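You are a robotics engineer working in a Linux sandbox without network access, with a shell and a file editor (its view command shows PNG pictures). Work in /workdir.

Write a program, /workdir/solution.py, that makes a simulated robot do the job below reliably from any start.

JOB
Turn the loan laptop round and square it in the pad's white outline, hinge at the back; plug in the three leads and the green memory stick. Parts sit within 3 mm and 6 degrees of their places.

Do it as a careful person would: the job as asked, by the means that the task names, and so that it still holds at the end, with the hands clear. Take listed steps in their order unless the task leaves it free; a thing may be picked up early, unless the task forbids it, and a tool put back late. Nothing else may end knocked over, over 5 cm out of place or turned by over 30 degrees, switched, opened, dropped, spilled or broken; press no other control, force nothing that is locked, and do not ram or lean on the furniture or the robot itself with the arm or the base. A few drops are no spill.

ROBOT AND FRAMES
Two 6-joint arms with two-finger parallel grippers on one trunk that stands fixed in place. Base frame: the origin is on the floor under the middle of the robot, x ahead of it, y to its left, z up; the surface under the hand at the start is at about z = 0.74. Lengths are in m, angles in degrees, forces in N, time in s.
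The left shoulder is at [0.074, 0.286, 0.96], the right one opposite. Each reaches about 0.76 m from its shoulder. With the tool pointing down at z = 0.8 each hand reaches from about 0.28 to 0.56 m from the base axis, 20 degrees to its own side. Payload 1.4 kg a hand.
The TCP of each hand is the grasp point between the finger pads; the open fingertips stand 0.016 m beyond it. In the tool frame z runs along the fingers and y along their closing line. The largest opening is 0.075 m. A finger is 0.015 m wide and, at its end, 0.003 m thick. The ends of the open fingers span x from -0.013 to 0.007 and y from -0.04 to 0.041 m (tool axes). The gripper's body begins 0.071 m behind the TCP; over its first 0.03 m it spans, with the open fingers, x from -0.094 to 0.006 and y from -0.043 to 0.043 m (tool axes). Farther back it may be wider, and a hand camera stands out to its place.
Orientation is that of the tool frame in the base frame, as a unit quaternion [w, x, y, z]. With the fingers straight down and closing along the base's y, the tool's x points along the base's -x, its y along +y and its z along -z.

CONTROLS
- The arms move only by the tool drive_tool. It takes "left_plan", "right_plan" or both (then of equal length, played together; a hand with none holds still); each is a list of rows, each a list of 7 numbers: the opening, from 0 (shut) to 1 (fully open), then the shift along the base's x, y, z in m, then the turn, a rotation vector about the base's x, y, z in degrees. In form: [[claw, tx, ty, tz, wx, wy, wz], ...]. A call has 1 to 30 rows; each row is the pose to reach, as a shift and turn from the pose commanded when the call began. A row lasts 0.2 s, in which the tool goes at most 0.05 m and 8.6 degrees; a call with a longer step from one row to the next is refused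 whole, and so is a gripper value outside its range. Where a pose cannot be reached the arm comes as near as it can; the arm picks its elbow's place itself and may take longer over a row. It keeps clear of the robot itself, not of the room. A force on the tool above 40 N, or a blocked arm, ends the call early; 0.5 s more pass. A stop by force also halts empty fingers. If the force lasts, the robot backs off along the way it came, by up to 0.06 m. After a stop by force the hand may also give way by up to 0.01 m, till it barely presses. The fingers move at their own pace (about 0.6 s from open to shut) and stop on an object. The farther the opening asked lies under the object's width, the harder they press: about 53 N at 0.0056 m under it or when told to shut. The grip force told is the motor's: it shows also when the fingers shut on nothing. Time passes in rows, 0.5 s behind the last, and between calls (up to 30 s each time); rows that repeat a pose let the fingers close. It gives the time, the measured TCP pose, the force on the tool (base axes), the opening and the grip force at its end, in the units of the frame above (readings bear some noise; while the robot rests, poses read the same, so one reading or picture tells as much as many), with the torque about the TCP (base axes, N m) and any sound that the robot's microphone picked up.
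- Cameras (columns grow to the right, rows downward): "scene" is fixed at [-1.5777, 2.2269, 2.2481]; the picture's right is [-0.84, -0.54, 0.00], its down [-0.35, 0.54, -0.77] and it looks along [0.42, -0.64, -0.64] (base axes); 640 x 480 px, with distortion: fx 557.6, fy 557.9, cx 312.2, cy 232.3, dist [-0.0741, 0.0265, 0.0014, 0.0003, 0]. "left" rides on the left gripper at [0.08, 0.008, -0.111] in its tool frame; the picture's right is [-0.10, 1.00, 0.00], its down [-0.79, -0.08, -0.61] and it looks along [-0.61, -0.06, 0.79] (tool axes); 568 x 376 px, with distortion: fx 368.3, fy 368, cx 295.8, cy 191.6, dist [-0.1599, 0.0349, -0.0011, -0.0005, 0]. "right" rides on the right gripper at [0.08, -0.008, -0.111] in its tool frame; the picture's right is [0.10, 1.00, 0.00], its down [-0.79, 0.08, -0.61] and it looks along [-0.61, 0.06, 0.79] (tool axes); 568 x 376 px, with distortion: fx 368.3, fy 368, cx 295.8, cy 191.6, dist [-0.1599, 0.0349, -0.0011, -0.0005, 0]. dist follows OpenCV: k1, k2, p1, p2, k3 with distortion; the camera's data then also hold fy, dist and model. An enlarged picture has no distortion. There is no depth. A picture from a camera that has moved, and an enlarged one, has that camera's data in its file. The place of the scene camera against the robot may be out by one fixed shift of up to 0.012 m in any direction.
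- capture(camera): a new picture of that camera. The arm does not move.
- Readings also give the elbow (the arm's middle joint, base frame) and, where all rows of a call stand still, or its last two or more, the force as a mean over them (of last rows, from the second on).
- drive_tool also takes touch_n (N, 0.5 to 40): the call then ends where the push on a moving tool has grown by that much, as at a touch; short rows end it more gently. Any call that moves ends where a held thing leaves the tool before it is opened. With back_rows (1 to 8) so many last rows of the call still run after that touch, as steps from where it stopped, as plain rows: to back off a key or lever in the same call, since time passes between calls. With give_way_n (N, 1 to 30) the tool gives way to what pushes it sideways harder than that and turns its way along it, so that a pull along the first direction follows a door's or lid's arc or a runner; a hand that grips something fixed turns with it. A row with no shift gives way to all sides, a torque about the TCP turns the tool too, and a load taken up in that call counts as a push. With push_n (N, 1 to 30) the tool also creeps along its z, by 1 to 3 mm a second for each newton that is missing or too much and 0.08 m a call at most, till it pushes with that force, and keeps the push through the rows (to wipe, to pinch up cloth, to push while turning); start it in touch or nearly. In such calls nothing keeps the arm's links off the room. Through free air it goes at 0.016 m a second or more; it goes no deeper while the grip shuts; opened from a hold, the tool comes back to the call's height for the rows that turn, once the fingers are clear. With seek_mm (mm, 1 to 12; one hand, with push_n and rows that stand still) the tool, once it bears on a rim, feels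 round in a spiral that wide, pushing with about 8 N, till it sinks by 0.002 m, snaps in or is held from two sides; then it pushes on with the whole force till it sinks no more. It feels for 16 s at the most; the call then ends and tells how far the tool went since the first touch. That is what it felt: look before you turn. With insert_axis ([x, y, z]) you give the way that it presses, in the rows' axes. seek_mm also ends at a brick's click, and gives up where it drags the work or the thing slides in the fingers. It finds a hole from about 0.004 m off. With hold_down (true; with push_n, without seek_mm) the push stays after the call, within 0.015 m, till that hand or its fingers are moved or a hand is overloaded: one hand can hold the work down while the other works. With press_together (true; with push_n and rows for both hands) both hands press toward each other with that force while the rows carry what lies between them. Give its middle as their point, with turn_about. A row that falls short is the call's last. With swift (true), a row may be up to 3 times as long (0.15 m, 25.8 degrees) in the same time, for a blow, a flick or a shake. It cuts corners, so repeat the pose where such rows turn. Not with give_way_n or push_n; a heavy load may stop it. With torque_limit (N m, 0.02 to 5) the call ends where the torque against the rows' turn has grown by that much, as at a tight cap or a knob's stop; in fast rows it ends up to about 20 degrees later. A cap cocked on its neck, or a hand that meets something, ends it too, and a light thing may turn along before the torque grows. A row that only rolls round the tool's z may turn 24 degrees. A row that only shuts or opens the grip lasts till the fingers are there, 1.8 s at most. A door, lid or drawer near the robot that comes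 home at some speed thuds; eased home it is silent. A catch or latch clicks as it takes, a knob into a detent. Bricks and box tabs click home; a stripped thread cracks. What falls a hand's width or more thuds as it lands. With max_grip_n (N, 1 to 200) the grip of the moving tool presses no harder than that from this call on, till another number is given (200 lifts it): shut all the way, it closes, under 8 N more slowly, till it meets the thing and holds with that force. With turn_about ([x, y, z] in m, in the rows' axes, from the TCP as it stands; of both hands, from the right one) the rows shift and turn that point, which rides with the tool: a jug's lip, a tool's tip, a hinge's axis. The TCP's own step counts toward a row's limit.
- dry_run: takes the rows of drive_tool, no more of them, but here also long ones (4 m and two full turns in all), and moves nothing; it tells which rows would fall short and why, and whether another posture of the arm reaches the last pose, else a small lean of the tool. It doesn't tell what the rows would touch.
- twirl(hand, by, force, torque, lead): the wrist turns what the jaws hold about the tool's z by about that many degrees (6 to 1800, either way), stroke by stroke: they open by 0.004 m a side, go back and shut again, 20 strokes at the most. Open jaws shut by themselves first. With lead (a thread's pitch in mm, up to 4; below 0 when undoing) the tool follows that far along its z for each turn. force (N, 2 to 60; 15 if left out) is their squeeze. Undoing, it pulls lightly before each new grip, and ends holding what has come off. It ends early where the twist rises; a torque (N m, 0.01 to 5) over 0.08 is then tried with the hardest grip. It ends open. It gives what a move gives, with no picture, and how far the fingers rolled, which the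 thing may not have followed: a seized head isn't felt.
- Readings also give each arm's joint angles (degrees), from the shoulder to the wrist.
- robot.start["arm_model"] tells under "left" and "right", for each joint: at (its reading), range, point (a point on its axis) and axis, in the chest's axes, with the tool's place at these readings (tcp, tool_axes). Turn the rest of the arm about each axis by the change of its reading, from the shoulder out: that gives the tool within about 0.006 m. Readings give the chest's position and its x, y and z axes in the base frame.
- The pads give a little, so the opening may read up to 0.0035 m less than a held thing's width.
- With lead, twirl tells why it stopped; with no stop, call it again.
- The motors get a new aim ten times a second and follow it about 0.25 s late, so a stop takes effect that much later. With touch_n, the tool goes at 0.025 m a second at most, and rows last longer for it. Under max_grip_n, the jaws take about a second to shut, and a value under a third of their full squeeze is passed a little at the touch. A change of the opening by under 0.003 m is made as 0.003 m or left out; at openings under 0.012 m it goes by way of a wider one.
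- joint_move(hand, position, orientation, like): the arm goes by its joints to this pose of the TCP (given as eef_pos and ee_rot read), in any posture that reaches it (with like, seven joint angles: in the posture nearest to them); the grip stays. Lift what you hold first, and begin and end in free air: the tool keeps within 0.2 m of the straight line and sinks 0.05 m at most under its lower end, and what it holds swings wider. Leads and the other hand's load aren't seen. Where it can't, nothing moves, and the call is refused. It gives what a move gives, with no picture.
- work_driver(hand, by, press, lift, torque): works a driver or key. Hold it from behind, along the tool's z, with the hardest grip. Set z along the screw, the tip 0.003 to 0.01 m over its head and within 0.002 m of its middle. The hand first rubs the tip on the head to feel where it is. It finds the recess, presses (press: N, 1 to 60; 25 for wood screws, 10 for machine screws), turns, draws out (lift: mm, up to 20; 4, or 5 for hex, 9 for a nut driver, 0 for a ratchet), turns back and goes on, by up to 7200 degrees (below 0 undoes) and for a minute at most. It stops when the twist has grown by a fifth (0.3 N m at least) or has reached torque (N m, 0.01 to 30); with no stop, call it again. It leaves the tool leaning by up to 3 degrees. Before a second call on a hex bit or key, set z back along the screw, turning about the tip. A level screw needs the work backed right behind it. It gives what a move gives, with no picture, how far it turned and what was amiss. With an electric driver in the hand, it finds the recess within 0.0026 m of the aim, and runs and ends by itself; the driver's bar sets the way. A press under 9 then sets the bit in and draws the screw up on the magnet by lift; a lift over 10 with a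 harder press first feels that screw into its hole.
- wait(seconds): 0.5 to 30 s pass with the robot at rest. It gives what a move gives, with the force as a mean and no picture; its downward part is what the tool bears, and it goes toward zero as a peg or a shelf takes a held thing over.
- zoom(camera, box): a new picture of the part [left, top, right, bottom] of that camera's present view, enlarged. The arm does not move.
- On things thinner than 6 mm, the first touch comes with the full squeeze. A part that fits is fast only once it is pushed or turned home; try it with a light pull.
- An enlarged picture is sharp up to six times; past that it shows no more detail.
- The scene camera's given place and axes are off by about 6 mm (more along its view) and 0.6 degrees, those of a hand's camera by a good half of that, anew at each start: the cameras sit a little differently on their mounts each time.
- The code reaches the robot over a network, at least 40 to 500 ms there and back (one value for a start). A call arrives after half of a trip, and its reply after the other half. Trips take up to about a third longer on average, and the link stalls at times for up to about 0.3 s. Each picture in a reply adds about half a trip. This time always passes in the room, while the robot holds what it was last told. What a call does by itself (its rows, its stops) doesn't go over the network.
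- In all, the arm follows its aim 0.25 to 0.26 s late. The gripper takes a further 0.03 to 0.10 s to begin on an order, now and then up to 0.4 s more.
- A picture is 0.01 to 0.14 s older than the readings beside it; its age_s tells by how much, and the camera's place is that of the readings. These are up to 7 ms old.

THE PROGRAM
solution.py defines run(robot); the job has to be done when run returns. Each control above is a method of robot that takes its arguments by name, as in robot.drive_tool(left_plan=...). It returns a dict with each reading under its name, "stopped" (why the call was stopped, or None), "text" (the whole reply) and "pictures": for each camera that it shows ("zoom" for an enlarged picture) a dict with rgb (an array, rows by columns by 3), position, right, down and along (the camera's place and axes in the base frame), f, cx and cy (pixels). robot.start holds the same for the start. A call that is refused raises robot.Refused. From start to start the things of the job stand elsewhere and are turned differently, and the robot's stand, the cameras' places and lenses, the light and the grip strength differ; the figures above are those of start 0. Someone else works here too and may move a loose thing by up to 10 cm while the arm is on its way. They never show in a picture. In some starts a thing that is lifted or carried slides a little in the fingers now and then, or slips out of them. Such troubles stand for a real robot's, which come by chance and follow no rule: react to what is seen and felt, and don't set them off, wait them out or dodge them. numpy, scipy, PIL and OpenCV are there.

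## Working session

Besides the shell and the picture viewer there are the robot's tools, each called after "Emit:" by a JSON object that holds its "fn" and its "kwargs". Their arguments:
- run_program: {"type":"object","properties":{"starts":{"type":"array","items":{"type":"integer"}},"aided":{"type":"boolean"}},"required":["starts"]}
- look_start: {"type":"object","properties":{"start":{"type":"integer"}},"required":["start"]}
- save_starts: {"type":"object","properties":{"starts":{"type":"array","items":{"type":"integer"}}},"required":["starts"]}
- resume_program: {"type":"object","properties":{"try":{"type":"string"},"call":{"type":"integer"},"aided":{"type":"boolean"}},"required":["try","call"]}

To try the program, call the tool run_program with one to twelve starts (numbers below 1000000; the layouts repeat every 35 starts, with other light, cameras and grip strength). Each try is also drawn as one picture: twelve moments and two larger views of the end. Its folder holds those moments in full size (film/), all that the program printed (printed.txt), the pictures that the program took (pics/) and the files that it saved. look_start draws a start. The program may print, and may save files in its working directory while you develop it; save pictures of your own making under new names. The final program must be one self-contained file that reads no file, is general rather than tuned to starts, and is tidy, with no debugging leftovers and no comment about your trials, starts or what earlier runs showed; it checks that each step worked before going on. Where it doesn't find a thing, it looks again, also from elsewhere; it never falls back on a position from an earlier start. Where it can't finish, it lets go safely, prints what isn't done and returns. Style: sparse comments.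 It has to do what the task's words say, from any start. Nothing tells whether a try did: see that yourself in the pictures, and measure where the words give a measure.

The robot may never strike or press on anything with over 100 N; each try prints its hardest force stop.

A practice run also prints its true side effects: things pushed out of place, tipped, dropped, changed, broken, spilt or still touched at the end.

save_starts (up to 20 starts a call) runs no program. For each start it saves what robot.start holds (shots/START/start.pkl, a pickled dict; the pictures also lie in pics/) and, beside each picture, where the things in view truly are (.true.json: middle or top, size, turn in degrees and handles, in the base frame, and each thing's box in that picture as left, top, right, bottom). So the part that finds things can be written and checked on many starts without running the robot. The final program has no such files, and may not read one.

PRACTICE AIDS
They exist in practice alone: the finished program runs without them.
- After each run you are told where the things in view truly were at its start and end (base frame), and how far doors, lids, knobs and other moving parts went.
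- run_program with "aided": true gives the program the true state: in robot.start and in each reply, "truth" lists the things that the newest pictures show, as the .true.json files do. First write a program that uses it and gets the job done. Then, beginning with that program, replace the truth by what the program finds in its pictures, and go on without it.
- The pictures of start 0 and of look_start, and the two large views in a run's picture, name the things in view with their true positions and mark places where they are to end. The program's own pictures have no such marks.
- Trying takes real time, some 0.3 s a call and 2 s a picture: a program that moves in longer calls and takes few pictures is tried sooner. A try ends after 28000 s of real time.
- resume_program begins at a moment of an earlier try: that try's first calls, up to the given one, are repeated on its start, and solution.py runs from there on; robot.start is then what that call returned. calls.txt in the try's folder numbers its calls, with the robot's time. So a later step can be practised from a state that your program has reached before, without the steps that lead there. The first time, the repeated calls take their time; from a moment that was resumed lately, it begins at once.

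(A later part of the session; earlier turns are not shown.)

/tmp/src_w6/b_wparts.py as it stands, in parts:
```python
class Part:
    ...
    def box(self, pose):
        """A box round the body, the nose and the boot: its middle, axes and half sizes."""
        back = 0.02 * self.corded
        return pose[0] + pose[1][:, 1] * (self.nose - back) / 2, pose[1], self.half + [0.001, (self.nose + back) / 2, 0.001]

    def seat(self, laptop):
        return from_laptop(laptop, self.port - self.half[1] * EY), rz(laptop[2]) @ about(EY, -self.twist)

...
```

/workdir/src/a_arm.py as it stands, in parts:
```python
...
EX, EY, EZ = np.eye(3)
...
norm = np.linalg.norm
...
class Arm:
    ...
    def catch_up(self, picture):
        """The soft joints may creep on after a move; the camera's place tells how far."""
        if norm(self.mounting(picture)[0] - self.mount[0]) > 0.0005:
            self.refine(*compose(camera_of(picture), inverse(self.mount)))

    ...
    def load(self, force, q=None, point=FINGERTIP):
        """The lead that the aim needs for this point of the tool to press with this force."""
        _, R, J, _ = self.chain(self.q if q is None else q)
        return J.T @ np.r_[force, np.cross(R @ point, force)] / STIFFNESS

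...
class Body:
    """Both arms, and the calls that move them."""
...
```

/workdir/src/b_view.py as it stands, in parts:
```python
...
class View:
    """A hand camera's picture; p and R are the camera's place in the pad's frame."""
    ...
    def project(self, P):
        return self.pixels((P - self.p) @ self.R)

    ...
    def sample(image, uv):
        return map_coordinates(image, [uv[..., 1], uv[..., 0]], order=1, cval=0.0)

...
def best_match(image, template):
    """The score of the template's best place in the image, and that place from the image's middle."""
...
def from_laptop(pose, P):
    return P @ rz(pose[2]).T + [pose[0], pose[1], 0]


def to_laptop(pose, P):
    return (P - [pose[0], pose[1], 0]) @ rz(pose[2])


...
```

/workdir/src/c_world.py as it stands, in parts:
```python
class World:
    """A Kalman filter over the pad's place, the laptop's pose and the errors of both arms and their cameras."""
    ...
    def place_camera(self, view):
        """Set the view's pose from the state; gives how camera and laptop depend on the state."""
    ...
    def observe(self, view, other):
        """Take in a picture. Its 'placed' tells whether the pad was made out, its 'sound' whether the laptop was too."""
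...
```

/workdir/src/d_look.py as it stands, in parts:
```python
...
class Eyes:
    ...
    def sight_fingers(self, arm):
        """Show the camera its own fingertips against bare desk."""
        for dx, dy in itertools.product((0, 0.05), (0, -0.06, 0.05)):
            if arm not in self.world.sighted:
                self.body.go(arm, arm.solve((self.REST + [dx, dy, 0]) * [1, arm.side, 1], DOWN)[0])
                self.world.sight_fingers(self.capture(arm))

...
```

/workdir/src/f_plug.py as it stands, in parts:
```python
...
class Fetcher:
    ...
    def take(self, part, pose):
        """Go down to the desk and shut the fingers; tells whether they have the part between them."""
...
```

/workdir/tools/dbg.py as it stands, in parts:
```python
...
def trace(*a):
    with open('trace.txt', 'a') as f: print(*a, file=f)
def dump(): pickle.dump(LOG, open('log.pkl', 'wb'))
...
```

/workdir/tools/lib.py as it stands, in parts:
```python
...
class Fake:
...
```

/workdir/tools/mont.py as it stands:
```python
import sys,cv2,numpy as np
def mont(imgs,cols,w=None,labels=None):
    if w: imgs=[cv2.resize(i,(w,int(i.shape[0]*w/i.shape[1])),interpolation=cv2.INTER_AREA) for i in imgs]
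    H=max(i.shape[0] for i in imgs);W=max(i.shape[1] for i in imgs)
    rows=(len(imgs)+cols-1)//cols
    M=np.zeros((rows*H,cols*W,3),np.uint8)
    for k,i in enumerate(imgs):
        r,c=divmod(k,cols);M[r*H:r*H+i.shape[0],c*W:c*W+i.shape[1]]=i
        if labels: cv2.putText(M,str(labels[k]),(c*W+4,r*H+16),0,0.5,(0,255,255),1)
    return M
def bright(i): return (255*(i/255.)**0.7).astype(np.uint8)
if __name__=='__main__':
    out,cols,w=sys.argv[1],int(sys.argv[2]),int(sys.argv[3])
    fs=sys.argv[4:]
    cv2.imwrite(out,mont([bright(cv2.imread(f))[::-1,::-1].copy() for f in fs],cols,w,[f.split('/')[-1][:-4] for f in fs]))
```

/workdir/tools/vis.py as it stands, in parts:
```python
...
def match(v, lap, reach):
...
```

View /tmp/a.png

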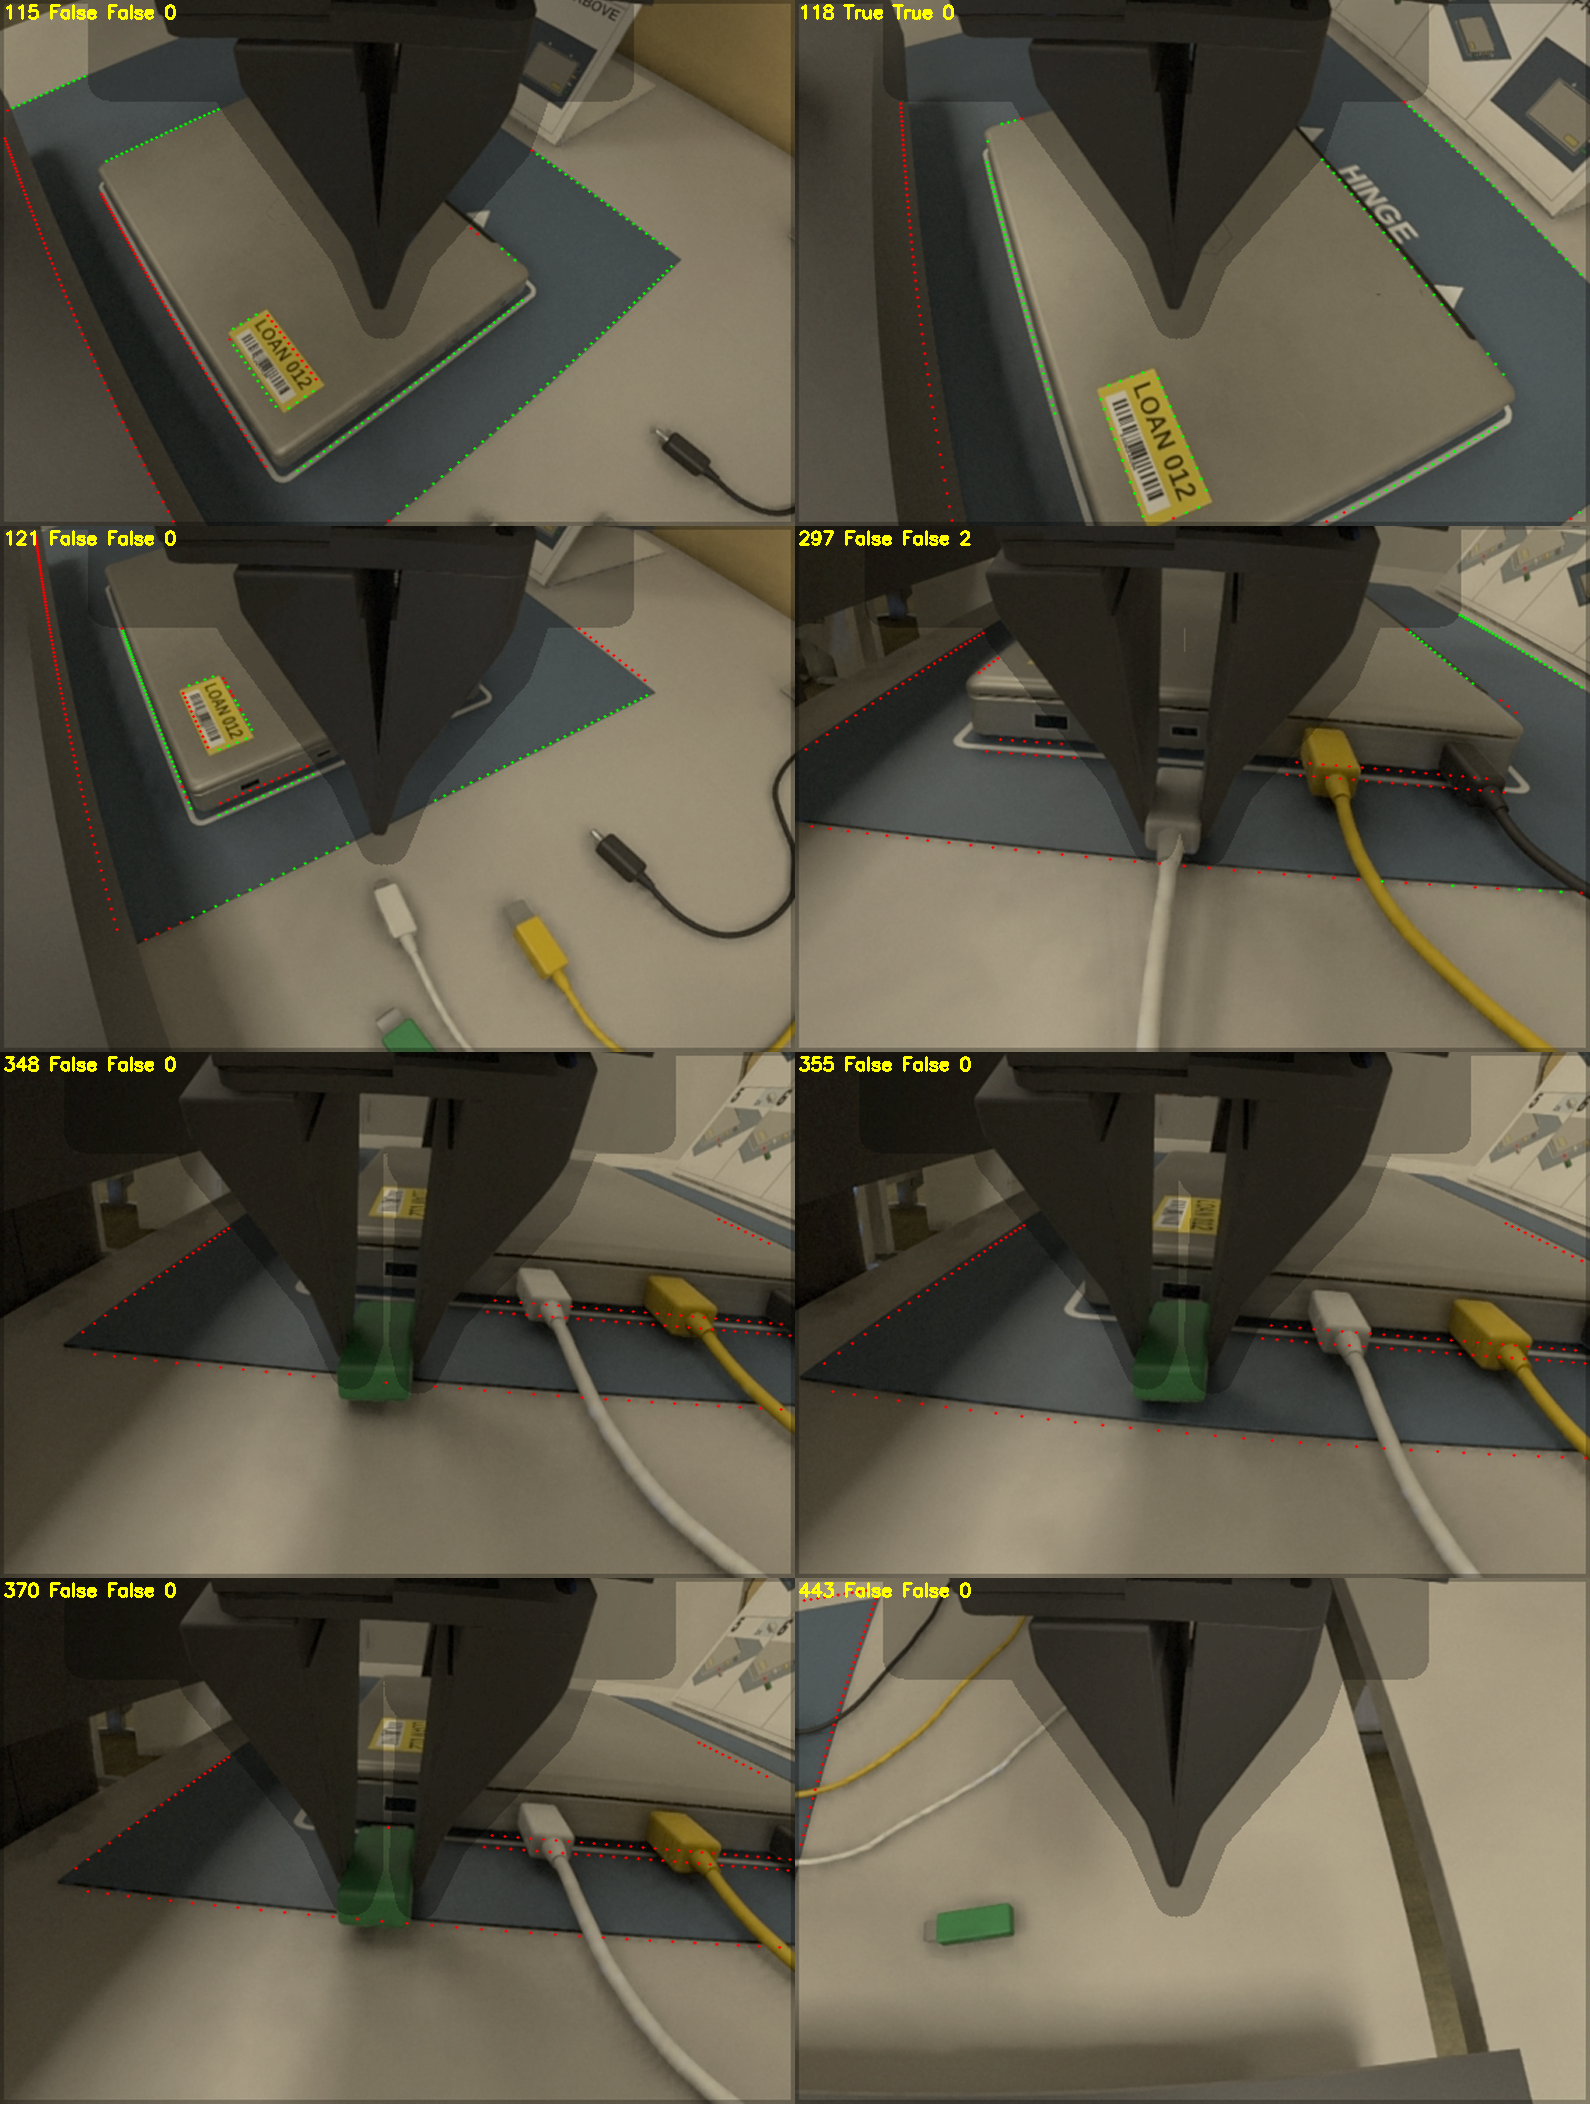

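```bash
cd /workdir; cat src/b_view.py
```

```text
PAD_LOW, PAD_HIGH = np.array([-0.18, -0.225]), np.array([0.24, 0.375])
OUTLINE = np.array([0.116, 0.167])
HALF = np.array([0.11, 0.161])
LID, FEET, FILLET = 0.0265, 0.0028, 0.004
TABLE = -0.001


def disk(r):
    return cv2.getStructuringElement(cv2.MORPH_ELLIPSE, (2 * r + 1, 2 * r + 1))


def finger_mask(hand, claw, shape):
    c = claw
    near = [(293 - 93 * c, 148 + 4 * c), (298 - 86 * c, 170), (298 - 86 * c, 376), (150 - 40 * c, 376),
            (195 - 133 * c, 300), (272 - 95 * c, 195)]
    far = [(297 + 96 * c, 148 - 8 * c), (292 + 98 * c, 170), (300 + 112 * c, 376), (420 + 100 * c, 376),
           (402 + 158 * c, 320), (385 + 135 * c, 272 - 17 * c), (315 + 105 * c, 192 - 22 * c)]
    mask = np.zeros(shape, np.uint8)
    for outline in (np.array(near, float), np.array(far, float)):
        if hand == 'right':
            outline[:, 0] = 588 - outline[:, 0]
        cv2.fillPoly(mask, [outline.round().astype(np.int32)], 1)
    mask[318:, int(130 - 130 * c):int(490 + 80 * c)] = 1
    return cv2.dilate(mask, disk(15)) > 0


class View:
    """A hand camera's picture; p and R are the camera's place in the pad's frame."""

    def __init__(self, picture, arm, whole=None):
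        self.arm, self.q = arm, arm.q.copy()
        self.rgb = picture['rgb'].astype(np.float32)
        self.f = np.array([picture['f'], picture.get('fy', picture['f'])])
        self.c = np.array([picture['cx'], picture['cy']])
        self.dist = np.array(picture.get('dist', np.zeros(5)), float)
        self.mount, self.mount_axes = arm.mounting(picture)
        self.p, self.R, self.laptop, self.boxes, self.ports = np.zeros(3), np.eye(3), np.zeros(3), [], {}
        shape = self.rgb.shape[:2]
        if whole is None:
            self.free = ~finger_mask(arm.hand, min(1.0, arm.gap / OPENING), shape)
        else:
            grid = np.stack(np.meshgrid(np.arange(shape[1]), np.arange(shape[0])), -1)
            self.free = whole.inside(whole.free, whole.pixels(self.rays(grid)))
        self.free[:3] = self.free[-3:] = self.free[:, :3] = self.free[:, -3:] = False
        self.soft = cv2.GaussianBlur(self.rgb, (0, 0), 1.2) + 1
        self.hue = np.log(self.soft[..., 2] / self.soft[..., 0])
        lit = self.free & (self.soft[..., 1] > 20)
        self.grey_hue, self.pad_hue = self.hues(self.hue[lit]) if whole is None else (whole.grey_hue, whole.pad_hue)
        self.blue = lit & (self.hue > (self.grey_hue + self.pad_hue) / 2 + 0.04) & (self.hue < self.pad_hue + 0.3)
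        self.warm = self.rgb[..., 0] - self.rgb[..., 2] * np.exp(-self.pad_hue)
        self.lum = self.rgb.mean(2)
        self.level = np.median(self.lum[self.blue]) if self.blue.sum() > 500 else 0.5 * np.median(self.lum[lit])
        self.yellow = self.rgb[..., 0] - self.rgb[..., 2] * np.exp(-self.grey_hue)
        self.tint = self.level * np.log((self.rgb[..., 0] + 3) / (self.rgb[..., 2] + 3))

    @staticmethod
    def hues(hue):
        """Blue-to-red ratios (as logarithms) of the grey things and of the pad."""
        split, grey, pad = -0.03, -0.27, 0.21
        for _ in range(4):
            low, high = hue[(hue < split) & (hue > split - 0.45)], hue[(hue > split) & (hue < split + 0.45)]
            if len(low) > 2000:
                grey = np.median(low)
            pad = np.median(high) if len(high) > 2000 else grey + 0.48
            split = np.clip((grey + pad) / 2, -0.2, 0.15)
        return grey, pad

    def pixels(self, Q):
        z = np.maximum(Q[..., 2], 1e-3)
        x, y = Q[..., 0] / z, Q[..., 1] / z
        k1, k2, p1, p2, k3 = self.dist
        r2 = np.minimum(x * x + y * y, 2.0)
        k = 1 + r2 * (k1 + r2 * (k2 + r2 * k3))
        return np.stack([x * k + 2 * p1 * x * y + p2 * (r2 + 2 * x * x),
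                         y * k + p1 * (r2 + 2 * y * y) + 2 * p2 * x * y], -1) * self.f + self.c

    def project(self, P):
        return self.pixels((P - self.p) @ self.R)

    def rays(self, uv):
        d = (np.asarray(uv, float) - self.c) / self.f
        x, y = d[..., 0], d[..., 1]
        k1, k2, p1, p2, k3 = self.dist
        for _ in range(10 if self.dist.any() else 0):
            r2 = x * x + y * y
            k = 1 + r2 * (k1 + r2 * (k2 + r2 * k3))
            x, y = ((d[..., 0] - 2 * p1 * x * y - p2 * (r2 + 2 * x * x)) / k,
                    (d[..., 1] - p1 * (r2 + 2 * y * y) - 2 * p2 * x * y) / k)
        return np.stack([x, y, np.ones_like(x)], -1)

    def behind(self, P, z=0.0):
        """Where the lines of sight through P reach the height z."""
        return self.p + (P - self.p) * ((z - self.p[2]) / np.minimum(P[..., 2] - self.p[2], -1e-3))[..., None]

    @staticmethod
    def sample(image, uv):
        return map_coordinates(image, [uv[..., 1], uv[..., 0]], order=1, cval=0.0)

    @staticmethod
    def inside(mask, uv):
        u, (h, w) = np.round(uv).astype(int), mask.shape
        ok = (u[..., 0] >= 0) & (u[..., 0] < w) & (u[..., 1] >= 0) & (u[..., 1] < h)
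        return ok & mask[u[..., 1].clip(0, h - 1), u[..., 0].clip(0, w - 1)]

    def shows(self, P):
        return self.inside(self.free, self.project(P)) & ((P - self.p) @ self.R[:, 2] > 0.03) & ~self.blocked(P)

    def blocked(self, P):
        return np.any([np.zeros(P.shape[:-1])] + [hidden_by_box(self.p, P, *box) for box in self.boxes], 0)

    def cover(self, a, b, radius):
        """Rule out the part of the picture that a rod from a to b hides."""
        mask = np.zeros(self.free.shape, np.uint8)
        for P in np.linspace(a, b, 12):
            Q = (P - self.p) @ self.R
            if Q[2] > 0.03 and norm(Q[:2]) < 1.6 * Q[2]:
                cv2.circle(mask, tuple(int(u) for u in self.pixels(Q)), int(self.f[0] * radius / Q[2]), 1, -1)
        self.free &= mask == 0
        self.blue &= self.free

    def across(self, P, T, N):
        """Pixels of edge points, the directions along and across the edge, and pixels per metre across."""
        uv = self.project(P)
        along = unit(self.project(P + 1e-4 * T) - uv)
        normal = along[:, ::-1] * [1, -1]
        scale = ((self.project(P + 1e-4 * N) - uv) * normal).sum(1) / 1e-4
        return uv, along, normal * np.where(scale < 0, -1, 1)[:, None], np.abs(scale)

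    def profiles(self, image, uv, along, normal, reach):
        steps = np.arange(-2 * reach - 20, 2 * reach + 21) / 2
        S = uv[:, None] + steps[None, :, None] * normal[:, None]
        return steps, sum(self.sample(image, S + j * along[:, None]) for j in range(-2, 3)) / 5

    def probe(self, P, T, N, image, reach, ridge=False):
        """The strongest falling edge (or bright ridge) across each model point."""
        uv, along, normal, scale = self.across(P, T, N)
        steps, profile = self.profiles(image, uv, along, normal, reach)
        if ridge:
            response, width = np.zeros_like(profile), 0.0018 * scale
            for low, high, sigma in ((-1, 1.6, 2.6), (1.6, 2.6, 4.2), (2.6, 3.8, 6.4), (3.8, np.inf, 9.0)):
                i = (width > low) & (width <= high)
                response[i] = -2 * sigma ** 2 * gaussian_filter1d(profile[i], sigma, order=2, mode='nearest')
        else:
            response = -5.5 * gaussian_filter1d(profile, 2.2, order=1, mode='nearest')
        offset, strength = peaks(steps, response, reach)
        hit = uv + offset[:, None] * normal
        strength *= self.inside(self.free, hit + 3 * normal) & self.inside(self.free, hit - 3 * normal)
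        return hit, normal, scale, strength


def peaks(steps, response, reach):
    """Place and height of each row's best peak within reach; the height is 0 where there is none."""
    weight = np.where(np.abs(steps) <= reach, 1 - 0.4 * (steps / reach) ** 2, 0)
    i, row = (response * weight).argmax(1).clip(1, len(steps) - 2), np.arange(len(response))
    for _ in range(2):
        here = response[row, i]
        i = (i + (response[row, i + 1] > here) * 1 - (response[row, i - 1] > here) * 1).clip(1, len(steps) - 2)
    a, b, c = response[row, i - 1], response[row, i], response[row, i + 1]
    offset = steps[i] + 0.25 * (c - a) / np.maximum(2 * b - a - c, 1e-6)
    found = (b >= a) & (b >= c) & (np.abs(offset) < reach)
    return np.where(found, offset, 0), np.where(found, b, 0)


def best_match(image, template):
    """The score of the template's best place in the image, and that place from the image's middle."""
    score = cv2.matchTemplate(image.astype(np.float32), template.astype(np.float32), cv2.TM_CCOEFF_NORMED)
    j, i = np.add(np.unravel_index(score[1:-1, 1:-1].argmax(), score[1:-1, 1:-1].shape), 1)
    place = [k - (len(line) - 1) / 2 + (line[k + 1] - line[k - 1]) / max(4 * line[k] - 2 * line[k - 1] - 2 * line[k + 1], 1e-6)
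             for k, line in ((i, score[j]), (j, score[:, i]))]
    return score[j, i], np.array(place)


def fingertip_pixel(view):
    """Where the picture shows the tip of the shut fingers against a plain ground, or None."""
    u, v = np.meshgrid(np.arange(-14, 15), np.arange(-6, 17))
    template = np.tanh(np.maximum(0.94 * (np.abs(u) - 4.2 - 0.35 * v), -v))
    x, y = view.pixels((FINGERTIP - view.mount) @ view.mount_axes).astype(int)
    score, place = best_match(view.lum[y - 26:y + 37, x - 34:x + 35], template)
    return place + [x, y] if score > 0.95 and view.arm.gap < 0.001 else None


def edge(a, b, normal, step):
    """Points, tangents and outward normals along a straight edge."""
    a, b = np.array(a, float), np.array(b, float)
    n = max(2, int(norm(b - a) / step))
    return np.stack([a + (b - a) * ((np.arange(n) + 0.5) / n)[:, None], np.tile(unit(b - a), (n, 1)),
                     np.tile(np.array(normal, float), (n, 1))])


def frame(low, high, margin, step):
    (x0, y0), (x1, y1), m = low, high, margin
    return np.hstack([edge((x0, y0 + m, 0), (x0, y1 - m, 0), -EX, step), edge((x1, y0 + m, 0), (x1, y1 - m, 0), EX, step),
                      edge((x0 + m, y0, 0), (x1 - m, y0, 0), -EY, step), edge((x0 + m, y1, 0), (x1 - m, y1, 0), EY, step)])


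PAD_EDGE = frame(PAD_LOW, PAD_HIGH, 0.01, 0.007)
PAD_LINE = frame(-OUTLINE, OUTLINE, 0.012, 0.005)
LABEL_EDGE = frame((-0.09, -0.14), (-0.06, -0.07), 0.003, 0.005) + np.array([LID * EZ, 0 * EZ, 0 * EZ])[:, None]
HINGE_EDGE = edge((0.1046, -0.115, LID - 0.0012), (0.1046, 0.115, LID - 0.0012), EX, 0.007)
RIM, LINE, TOP, HINGE, LABEL, FOOT, PORT = range(7)
WEIGHT = np.array([0.2, 0.2, 0.2, 0.2, 0.2, 0.05, 8.0])


def from_laptop(pose, P):
    return P @ rz(pose[2]).T + [pose[0], pose[1], 0]


def to_laptop(pose, P):
    return (P - [pose[0], pose[1], 0]) @ rz(pose[2])


def on_pad(P, margin=0.0):
    return ((P[..., :2] > PAD_LOW + margin) & (P[..., :2] < PAD_HIGH - margin)).all(-1)


def near_line(view, P, pixels):
    return np.abs((np.abs(P[:, :2]) - OUTLINE).max(1)) < 0.0025 + pixels * norm(P - view.p, axis=1) / view.f[0]


def hidden_by_box(camera, P, middle, R, half):
    Q = (P - middle) @ R
    d = (camera - middle) @ R - Q
    d[np.abs(d) < 1e-9] = 1e-9
    a, b = (-half - Q) / d, (half - Q) / d
    return np.maximum(np.minimum(a, b).max(-1), 0) < np.maximum(a, b).min(-1)


def laptop_box(pose):
    return np.r_[pose[:2], 0], rz(pose[2]), np.r_[HALF + 0.003, LID]


def laptop_edges(camera):
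    """The shut laptop's edges, by kind, for a camera at this place in the laptop's frame."""
    a = np.linspace(0, np.pi / 2, 8)
    section = np.vstack([[0, FEET], np.column_stack([FILLET * (np.cos(a) - 1), LID + FILLET * (np.sin(a) - 1)])])
    edges = [(HINGE, HINGE_EDGE), (LABEL, LABEL_EDGE)]
    for axis, sign in ((0, -1), (0, 1), (1, -1), (1, 1)):
        out, along, span = sign * np.eye(3)[axis], np.eye(3)[1 - axis], HALF[1 - axis] - 0.011
        i = ((HALF[axis] + section[:, 0] - camera @ out) / (camera[2] - section[:, 1])).argmax()
        middle = out * (HALF[axis] + section[i, 0]) + section[i, 1] * EZ
        beside_hinge = (axis, sign) == (0, 1) and i > 0
        for u0, u1 in ((-span, -0.13), (0.13, span)) if beside_hinge else ((-span, span),):
            edges.append((TOP if i else FOOT, edge(middle + u0 * along, middle + u1 * along, out, 0.005)))
    return edges


def marks_in_view(view, pose):
    """The edges that this view should show: kind, points in their own frame, and in the pad's with their directions."""
    for kind, (P, T, N) in [(RIM, PAD_EDGE), (LINE, PAD_LINE)] + laptop_edges(to_laptop(pose, view.p)):
        W, group = P, (np.abs(N[:, 1]) > 0.5) + 2 * (kind > LINE)
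        if kind > LINE:
            W, T, N = from_laptop(pose, P), T @ rz(pose[2]).T, N @ rz(pose[2]).T
        seen = view.shows(W) & (np.abs((unit(np.cross(T, view.p - W)) * N).sum(1)) > 0.27) & (unit(view.p - W)[:, 2] > 0.15)
        if kind <= LINE:
            seen &= ~hidden_by_box(view.p, W, *laptop_box(pose))
        elif kind in (TOP, FOOT):
            ground = view.behind(W)
            seen &= on_pad(ground, 0.008) & ~near_line(view, ground + 0.002 * N, 4)
        yield kind, group[seen], P[seen], W[seen], T[seen], N[seen]


def match_marks(view, pose, reach):
    """Pair the edges with the picture. Groups: the pad's edges across x and y, then the laptop's."""
    parts = []
    for kind, group, P, W, T, N in marks_in_view(view, pose):
        image, least = {RIM: (view.warm, 0.2), LINE: (view.lum, 0.25), TOP: (view.warm, 0.12), FOOT: (view.tint, 0.1),
                        HINGE: (view.lum, 0.25), LABEL: (view.yellow, 0.2)}[kind]
        hit, normal, scale, strength = view.probe(W, T, -N if kind == RIM else N, image, reach, kind == LINE)
        found = strength > least * view.level
        if kind == LINE:
            aside = (0.003 * scale + 4)[:, None] * normal
            found &= view.inside(view.blue, hit + aside) | view.inside(view.blue, hit - aside)
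        elif kind == HINGE:
            found &= view.sample(view.lum, hit + 2 * normal) < 0.65 * view.sample(view.lum, hit - 4 * normal)
            found &= ~view.inside(view.blue, hit - 4 * normal)
        elif kind != LABEL:
            found &= view.inside(view.blue, hit + 4.5 * normal)
        if kind in (TOP, FOOT):
            found &= ~near_line(view, view.behind(view.p + view.rays(hit) @ view.R.T), 2)
        parts.append((P, hit, normal, found, np.full(len(P), kind), group))
    return [np.concatenate(column) for column in zip(*parts)]


def pad_guesses(view, span, tilt):
    """Camera poses round the present one that explain the blue pad and its white line, best first."""
    blue = cv2.morphologyEx(view.blue.astype(np.uint8), cv2.MORPH_OPEN, disk(1))
    _, labels, stats, _ = cv2.connectedComponentsWithStats(blue)
    blue = (stats[:, 4] > 150)[labels] & (labels > 0)
    if blue.sum() < 2000:
        return []
    full = cv2.morphologyEx(blue.astype(np.uint8), cv2.MORPH_CLOSE, disk(8))
    red = cv2.GaussianBlur(view.rgb[..., 0], (0, 0), 0.8)
    ridge = cv2.morphologyEx(red, cv2.MORPH_TOPHAT, disk(8))
    clear = cv2.erode(view.free.astype(np.uint8), disk(5), borderValue=0) > 0

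    def pick(mask, count):
        y, x = np.nonzero(mask)
        return np.column_stack([x, y])[np.linspace(0, len(x) - 1, min(count, len(x))).astype(int)]

    line = pick((full > 0) & (ridge > 0.45 * (red - ridge) + 8) & view.free, 200)
    rim, inner = pick((full > cv2.erode(full, disk(1))) & clear, 300), pick(blue, 200)
    gy, gx = np.gradient(cv2.GaussianBlur(full.astype(np.float32), (0, 0), 2.5))
    out = -unit(np.column_stack([gx[rim[:, 1], rim[:, 0]], gy[rim[:, 1], rim[:, 0]]]))
    rays, cuts, rows = view.rays(np.vstack([line, rim, inner])), np.cumsum([len(line), len(rim)]), np.arange(len(rim))

    def flat(rays, x):
        r, p = rays @ (rmat(x[3:]) @ view.R).T, view.p + x[:3]
        return p[:2] + r[:, :2] * p[2] / np.maximum(-r[:, 2:], 0.05)

    at, aside, beyond = (flat(view.rays(rim + d), np.zeros(6)) for d in (0, out[:, ::-1] * [1, -1], out))
    normal = unit(aside - at)[:, ::-1] * [1, -1]
    normal *= np.sign((normal * (beyond - at)).sum(1))[:, None]
    axis = np.abs(normal).argmax(1)
    side, square = np.where(normal[rows, axis] > 0, PAD_HIGH[axis], PAD_LOW[axis]), np.abs(normal).max(1) > 0.92

    def misses(x, shift=np.zeros(2)):
        on_line, on_rim, within = (g + shift[..., None, :] for g in np.split(flat(rays, x), cuts))
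        d = np.abs(on_line) - OUTLINE
        past = np.maximum(PAD_LOW - on_rim, on_rim - PAD_HIGH)[..., rows, 1 - axis] > 0.03
        return (np.where(d.max(-1) > 0, norm(np.maximum(d, 0), axis=-1), d.max(-1)),
                np.where(square & ~past, on_rim[..., rows, axis] - side, 1.0),
                np.maximum(np.maximum(PAD_LOW - within, within - PAD_HIGH).max(-1), 0))

    def score(d, scale):
        a, b, c = (1 / (1 + (e / scale) ** 2) for e in d)
        return 1.5 * a.sum(-1) + b.sum(-1) + 3 * (c - 1).sum(-1)

    steps = np.arange(-span, span + 1e-6, 0.02)
    shifts = np.stack(np.meshgrid(steps, steps), -1).reshape(-1, 2)
    sigma, guesses = np.array([span, span, 0.012, tilt, tilt, tilt]), []
    for turn in np.vstack([np.zeros(3), tilt * np.eye(3), -tilt * np.eye(3)]):
        scores = score(misses(np.r_[0, 0, 0, turn], shifts), 0.02)
        for _ in range(2):
            x = np.r_[shifts[scores.argmax()], 0, turn]
            scores[norm(shifts - x[:2], axis=1) < 0.05] = -np.inf
            for scale in (0.025, 0.02, 0.015, 0.01, 0.007, 0.005, 0.004, 0.003):
                r, J = linearise(lambda y: np.concatenate(misses(y)), x, 1e-5)
                w = 0.05 / (1 + (r / scale) ** 2) ** 2 / scale ** 2 * (np.abs(J).max(1) < 50)
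                x = x - np.linalg.solve(J.T @ (J * w[:, None]) + np.diag(sigma ** -2), J.T @ (w * r) + x / sigma ** 2)
            guesses.append((score(misses(x), 0.004) - 3 * ((x / sigma)[2:] ** 2).sum(), x))
    best = []
    for _, x in sorted(guesses, key=lambda guess: -guess[0]):
        if all(norm(x[:3] - other[:3]) + 0.4 * norm(x[3:] - other[3:]) > 0.015 for other in best):
            best.append(x)
    return best[:3]


def linearise(function, x, step=1e-6):
    r = function(x)
    return r, np.column_stack([(function(x + step * e) - r) / step for e in np.eye(len(x))])


def laptop_guesses(view):
    """Poses (but for half a turn) at which the laptop would hide what is missing of the blue, best first."""
    cell, n = 0.004, 225
    steps = (np.arange(n) - n // 2) * cell
    middle = (PAD_LOW + PAD_HIGH) / 2
    P = np.stack(np.broadcast_arrays(middle[0] + steps[None], middle[1] + steps[:, None], LID / 2), -1)
    uv, seen = view.project(P), view.shows(P)
    blue = view.inside(cv2.morphologyEx(view.blue.astype(np.uint8), cv2.MORPH_CLOSE, disk(4)) > 0, uv) & seen
    evidence = ((seen & ~blue & on_pad(view.behind(P), 0.01)) - 1.5 * blue).astype(np.float32)
    found = []
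    for angle in np.arange(0, 180, 2.5):
        M = cv2.getRotationMatrix2D((n // 2, n // 2), angle, 1)
        turned = cv2.warpAffine(evidence, M, (n, n))
        inner, outer = (cv2.boxFilter(turned, -1, tuple(int(k) * 2 + 1 for k in (HALF + m) / cell), normalize=False,
                                      borderType=cv2.BORDER_CONSTANT) for m in (0.004, 0.03))
        _, top, _, at = cv2.minMaxLoc(1.5 * inner - 0.5 * outer)
        place = middle + (cv2.invertAffineTransform(M) @ [*at, 1] - n // 2) * cell
        found.append((top, np.r_[place, angle * DEG]))
    best = []
    for top, pose in sorted(found, key=lambda item: -item[0]):
        if top > 300 and all(abs(wrap(2 * (pose[2] - other[2]))) > 20 * DEG for other in best):
            best.append(pose)
    return best[:2]
```

```bash
cd /workdir; cat > /tmp/t.py <<'E'
import glob,re,collections
S=collections.Counter()
for f in sorted(glob.glob('/workdir/runs/02[7-9]_*/trace.txt')+glob.glob('/workdir/runs/030_*/trace.txt')):
    looks=[]; out=[]
    for l in open(f):
        m=re.match(r'(\d+)\s+look right (\d) (\d) (\d)',l)
        if m: looks.append(m.group(2)+m.group(3)+m.group(4))
        m=re.match(r'(\d+) PRESS (\w+) (\w+)',l)
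        if m:
            out.append(f"{m.group(2)[0]}{'+' if m.group(3)=='IN' else '-'}{looks[-2]},{looks[-1]}")
            S[(m.group(2),looks[-2][0],looks[-1][0],m.group(3))]+=1
    if any(o[1]=='-' or o[2]=='0' or o[6]=='0' for o in out): print(f.split('/')[-2],' '.join(out))
for k in sorted(S): print(k,S[k])
E
./py /tmp/t.py
```

```text
027_start102 b+114,112 y-111,112 y+001,112 w+111,111 g+111,010
027_start44 b+113,112 y+113,112 w+111,111 g+010,010
027_start48 b+114,112 y+112,112 w+111,111 g+111,010
027_start99 b+113,112 y+113,112 w+112,111 g+111,010
028_start41 b+113,112 y+113,112 w+111,111 g+010,110
028_start43 b+112,112 y+111,112 w+110,111 g+111,010
028_start45 b+113,112 y+111,112 w-111,111 w+111,111 g+010,010
028_start48 b+113,112 y+113,112 w+112,111 g-111,010 g+010,010
029_start49 b-114,112 b-112,112 b+112,112 y+111,112 w+110,111 g+111,110
029_start50 b+112,112 y+111,112 w+110,111 g+010,110
029_start54 b+113,112 y+112,112 w+112,111 g+111,010
029_start55 b+114,112 y+113,112 w-111,111 w+001,111 g+111,110
029_start59 b+113,112 y+112,112 w+110,111 g+111,010
029_start63 b-112,112 b+000,000 y+111,112 w+111,111 g+010,010
029_start68 b+112,112 y+111,112 w-110,111 w-000,111 w-010,111 w-111,111 w+111,111 g+010,010
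029_start69 b+113,112 y+113,112 w-112,111 w+112,111 g+111,010
030_start117 b+113,112 y+112,112 w+110,111 g+010,010
030_start131 b+114,112 y+112,112 w+111,111 g-000,000 g-000,000
030_start43 b+114,112 y+111,112 w+010,111 g-010,110 g-000,010 g+010,110
030_start68 b+112,112 y+111,112 w+110,111 g-111,110 g+010,010
030_start70 b+114,112 y+112,112 w-111,111 w+111,111 g+000,110
030_start77 b+113,113 y+112,112 w+111,111 g-111,110 g+111,110
030_start95 b+112,113 y+112,112 w+112,111 g-111,110 g+111,010
030_start96 b+114,112 y+113,112 w+111,111 g-000,000 g-000,000 g-000,000 g-000,000 g-000,000 g-000,001 g-000,000 g-001,000 g+000,000
('black', '0', '0', 'IN') 1
('black', '1', '1', 'IN') 36
('black', '1', '1', 'MISS') 3
('green', '0', '0', 'IN') 8
('green', '0', '0', 'MISS') 11
('green', '0', '1', 'IN') 4
('green', '0', '1', 'MISS') 1
('green', '1', '0', 'IN') 8
('green', '1', '0', 'MISS') 1
('green', '1', '1', 'IN') 19
('green', '1', '1', 'MISS') 3
('white', '0', '1', 'IN') 2
('white', '0', '1', 'MISS') 2
('white', '1', '1', 'IN') 38
('white', '1', '1', 'MISS') 6
('yellow', '0', '1', 'IN') 1
('yellow', '1', '1', 'IN') 39
('yellow', '1', '1', 'MISS') 1
```

```bash
cd /workdir; cat > /tmp/coll.py <<'E'
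from lib import *
import re,os
# collect views in front of ports, with the world state before the look
out=[]
for d in sorted(glob.glob('/workdir/runs/029_*')+glob.glob('/workdir/runs/030_*')):
    run=os.path.basename(d); want={}
    col=None
    for l in open(d+'/trace.txt'):
        m=re.match(r'\d+ ===== (\w+)',l)
        if m: col=m.group(1)
        m=re.match(r'(\d+)\s+held \[([^\]]*)\].*nose \[([^\]]*)\]',l)
        if m:
            nose=[float(x) for x in m.group(3).split()]
            if nose[1]>-45: want[int(m.group(1))]=(col,nose,[float(x) for x in m.group(2).split()])
    homes=[(int(m.group(1)),m.group(2)) for m in (re.match(r'(\d+) seen_home (\w+) True',l) for l in open(d+'/trace.txt')) if m]
    log=pickle.load(open(d+'/log.pkl','rb')); b=Body(Fake(log[0][2])); w=World(b)
    for i,(name,kw,r) in enumerate(log[1:],1):
        if 'left_joint angles' in r: b.take(r)
        for n,c in homes:
            if n-1==i: [setattr(p,'home',True) for p in w.parts if p.colour==c]
        if name=='capture':
            a=b.left if kw['camera']=='left' else b.right; o=b.right if a is b.left else b.left
            pic=r['pictures'][a.hand]; a.catch_up(pic); v=View(pic,a)
            if i<8 and a is b.right and not w.found: w.sight_fingers(v); continue
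            for p in w.parts: p.pose=None
            if i in want:
                p=[p for p in w.parts if p.colour==want[i][0]][0]; p.pose=(np.array(want[i][2])/1000,np.eye(3))
            x,P,seen,sighted,found=w.x.copy(),w.P.copy(),{k.hand:q for k,q in w.seen_at.items()},[k.hand for k in w.sighted],w.found
            w.observe(v,o)
            T={t['name']:t for t in r.get('truth') or []}
            out.append(dict(run=run,i=i,hand=a.hand,pic=pic,x=x,P=P,seen=seen,sighted=sighted,found=found,q=[k.q.copy() for k in b.arms],gap=[k.gap for k in b.arms],want=want.get(i),parts=[(p.pose,p.home) for p in w.parts],T=T,res=(v.sound,v.placed,[p.colour[0] for p in v.ports])))
    pickle.dump((log[0][2],out),open(f'/tmp/views/{run}.pkl','wb')); print(run,len(out),sum(o['res'][0] for o in out),flush=True); out=[]
E
mkdir -p /tmp/views; time ./py /tmp/coll.py; du -sh /tmp/views; df -h /tmp | tail -1
```

```text
029_start46 45 43
029_start49 47 46
029_start50 48 45
029_start52 46 44
029_start54 44 42
029_start55 44 44
029_start59 38 35
029_start63 49 42
029_start65 42 39
029_start66 42 40
029_start68 53 47
029_start69 42 38
030_start117 43 37
030_start130 45 41
030_start131 48 27
030_start43 42 37
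030_start49 40 39
030_start63 41 33
030_start68 47 44
030_start70 45 40
030_start77 46 42
030_start82 61 53
030_start95 49 44
030_start96 181 72
829M	/tmp/views
/dev/vda        252G  7.5G   74G  10% /
real	4m3.988s
user	3m59.572s
sys	0m1.165s
```

```bash
cd /workdir; cat >> tools/lib.py <<'E'
def cases(pat='*'):
    import os
    for f in sorted(glob.glob(f'/tmp/views/{pat}.pkl')):
        start,out=pickle.load(open(f,'rb')); b=Body(Fake(start))
        for o in out:
            def make(o=o):
                w=World(b); w.x,w.P,w.found=o['x'].copy(),o['P'].copy(),o['found']; w.sighted={a for a in b.arms if a.hand in o['sighted']}
                for a,q,g in zip(b.arms,o['q'],o['gap']): a.q,a.gap=q.copy(),g; w.seen_at[a]=o['seen'][a.hand]
                for p,(pose,home) in zip(w.parts,o['parts']): p.pose,p.home=pose,home
                a,other=(b.left,b.right) if o['hand']=='left' else (b.right,b.left)
                return w,View(o['pic'],a),other
            yield o,make
def grid(ims,n):
    ims=list(ims); ims+=[ims[0]*0]*(-len(ims)%n); return np.vstack([np.hstack(ims[i:i+n]) for i in range(0,len(ims),n)])
E
cat > /tmp/t.py <<'E'
from lib import *
ims=[]
for o,make in cases('030*'):
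    if o['want'] and o['want'][0]=='green' and not(o['run']=='030_start96' and o['i']>470):
        w,v,other=make(); w.place_camera(v); self=w.parts[3]; view=v
        v.boxes=[p.box(p.pose or p.seat(w.laptop)) for p in w.parts if p.pose or p.home]
        cell, size, laptop = 0.00025, self.port_size / 2, view.laptop
        way = to_laptop(laptop, view.p) - self.port
        on_face = lambda u, v: from_laptop(laptop, self.port + np.multiply.outer(u, EX) + np.multiply.outer(v, EZ))
        g = lambda margin: np.meshgrid(*(np.arange(-n, n + 1) * cell for n in ((size + margin) / cell).astype(int)))
        u, vv = g(0.0017)
        rim = np.maximum(np.abs(u) - size[0], np.abs(vv) - size[1])
        flat = view.sample(view.lum, view.project(on_face(*g(0.01))))
        score, place = best_match(flat, np.tanh(rim * view.f[0] / norm(way)))
        du, dv = place * cell
        patch = view.sample(view.lum, view.project(on_face(u + du, vv + dv)))
        ratio = np.median(patch[rim < 0]) / np.percentile(patch[rim > 0.0005], 10)
        im=cv2.resize((255*(flat/flat.max())**0.7).astype(np.uint8)[::-1],None,fx=2,fy=2); im=cv2.cvtColor(im,8)
        h,ww=im.shape[:2]; cv2.drawMarker(im,(int(ww/2+2*place[0]),int(h/2-2*place[1])),(0,255,0) if 'g' in o['res'][2] else (0,0,255),0,10)
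        cv2.putText(im,f"{o['run'][9:]} {o['i']} y{o['want'][1][1]:.0f} s{score:.2f} r{ratio:.2f}",(2,12),0,0.45,(0,255,255),1); ims.append(im)
cv2.imwrite('/tmp/a.png',grid(ims,6))
E
./py /tmp/t.py
```

```text
(no output)
```

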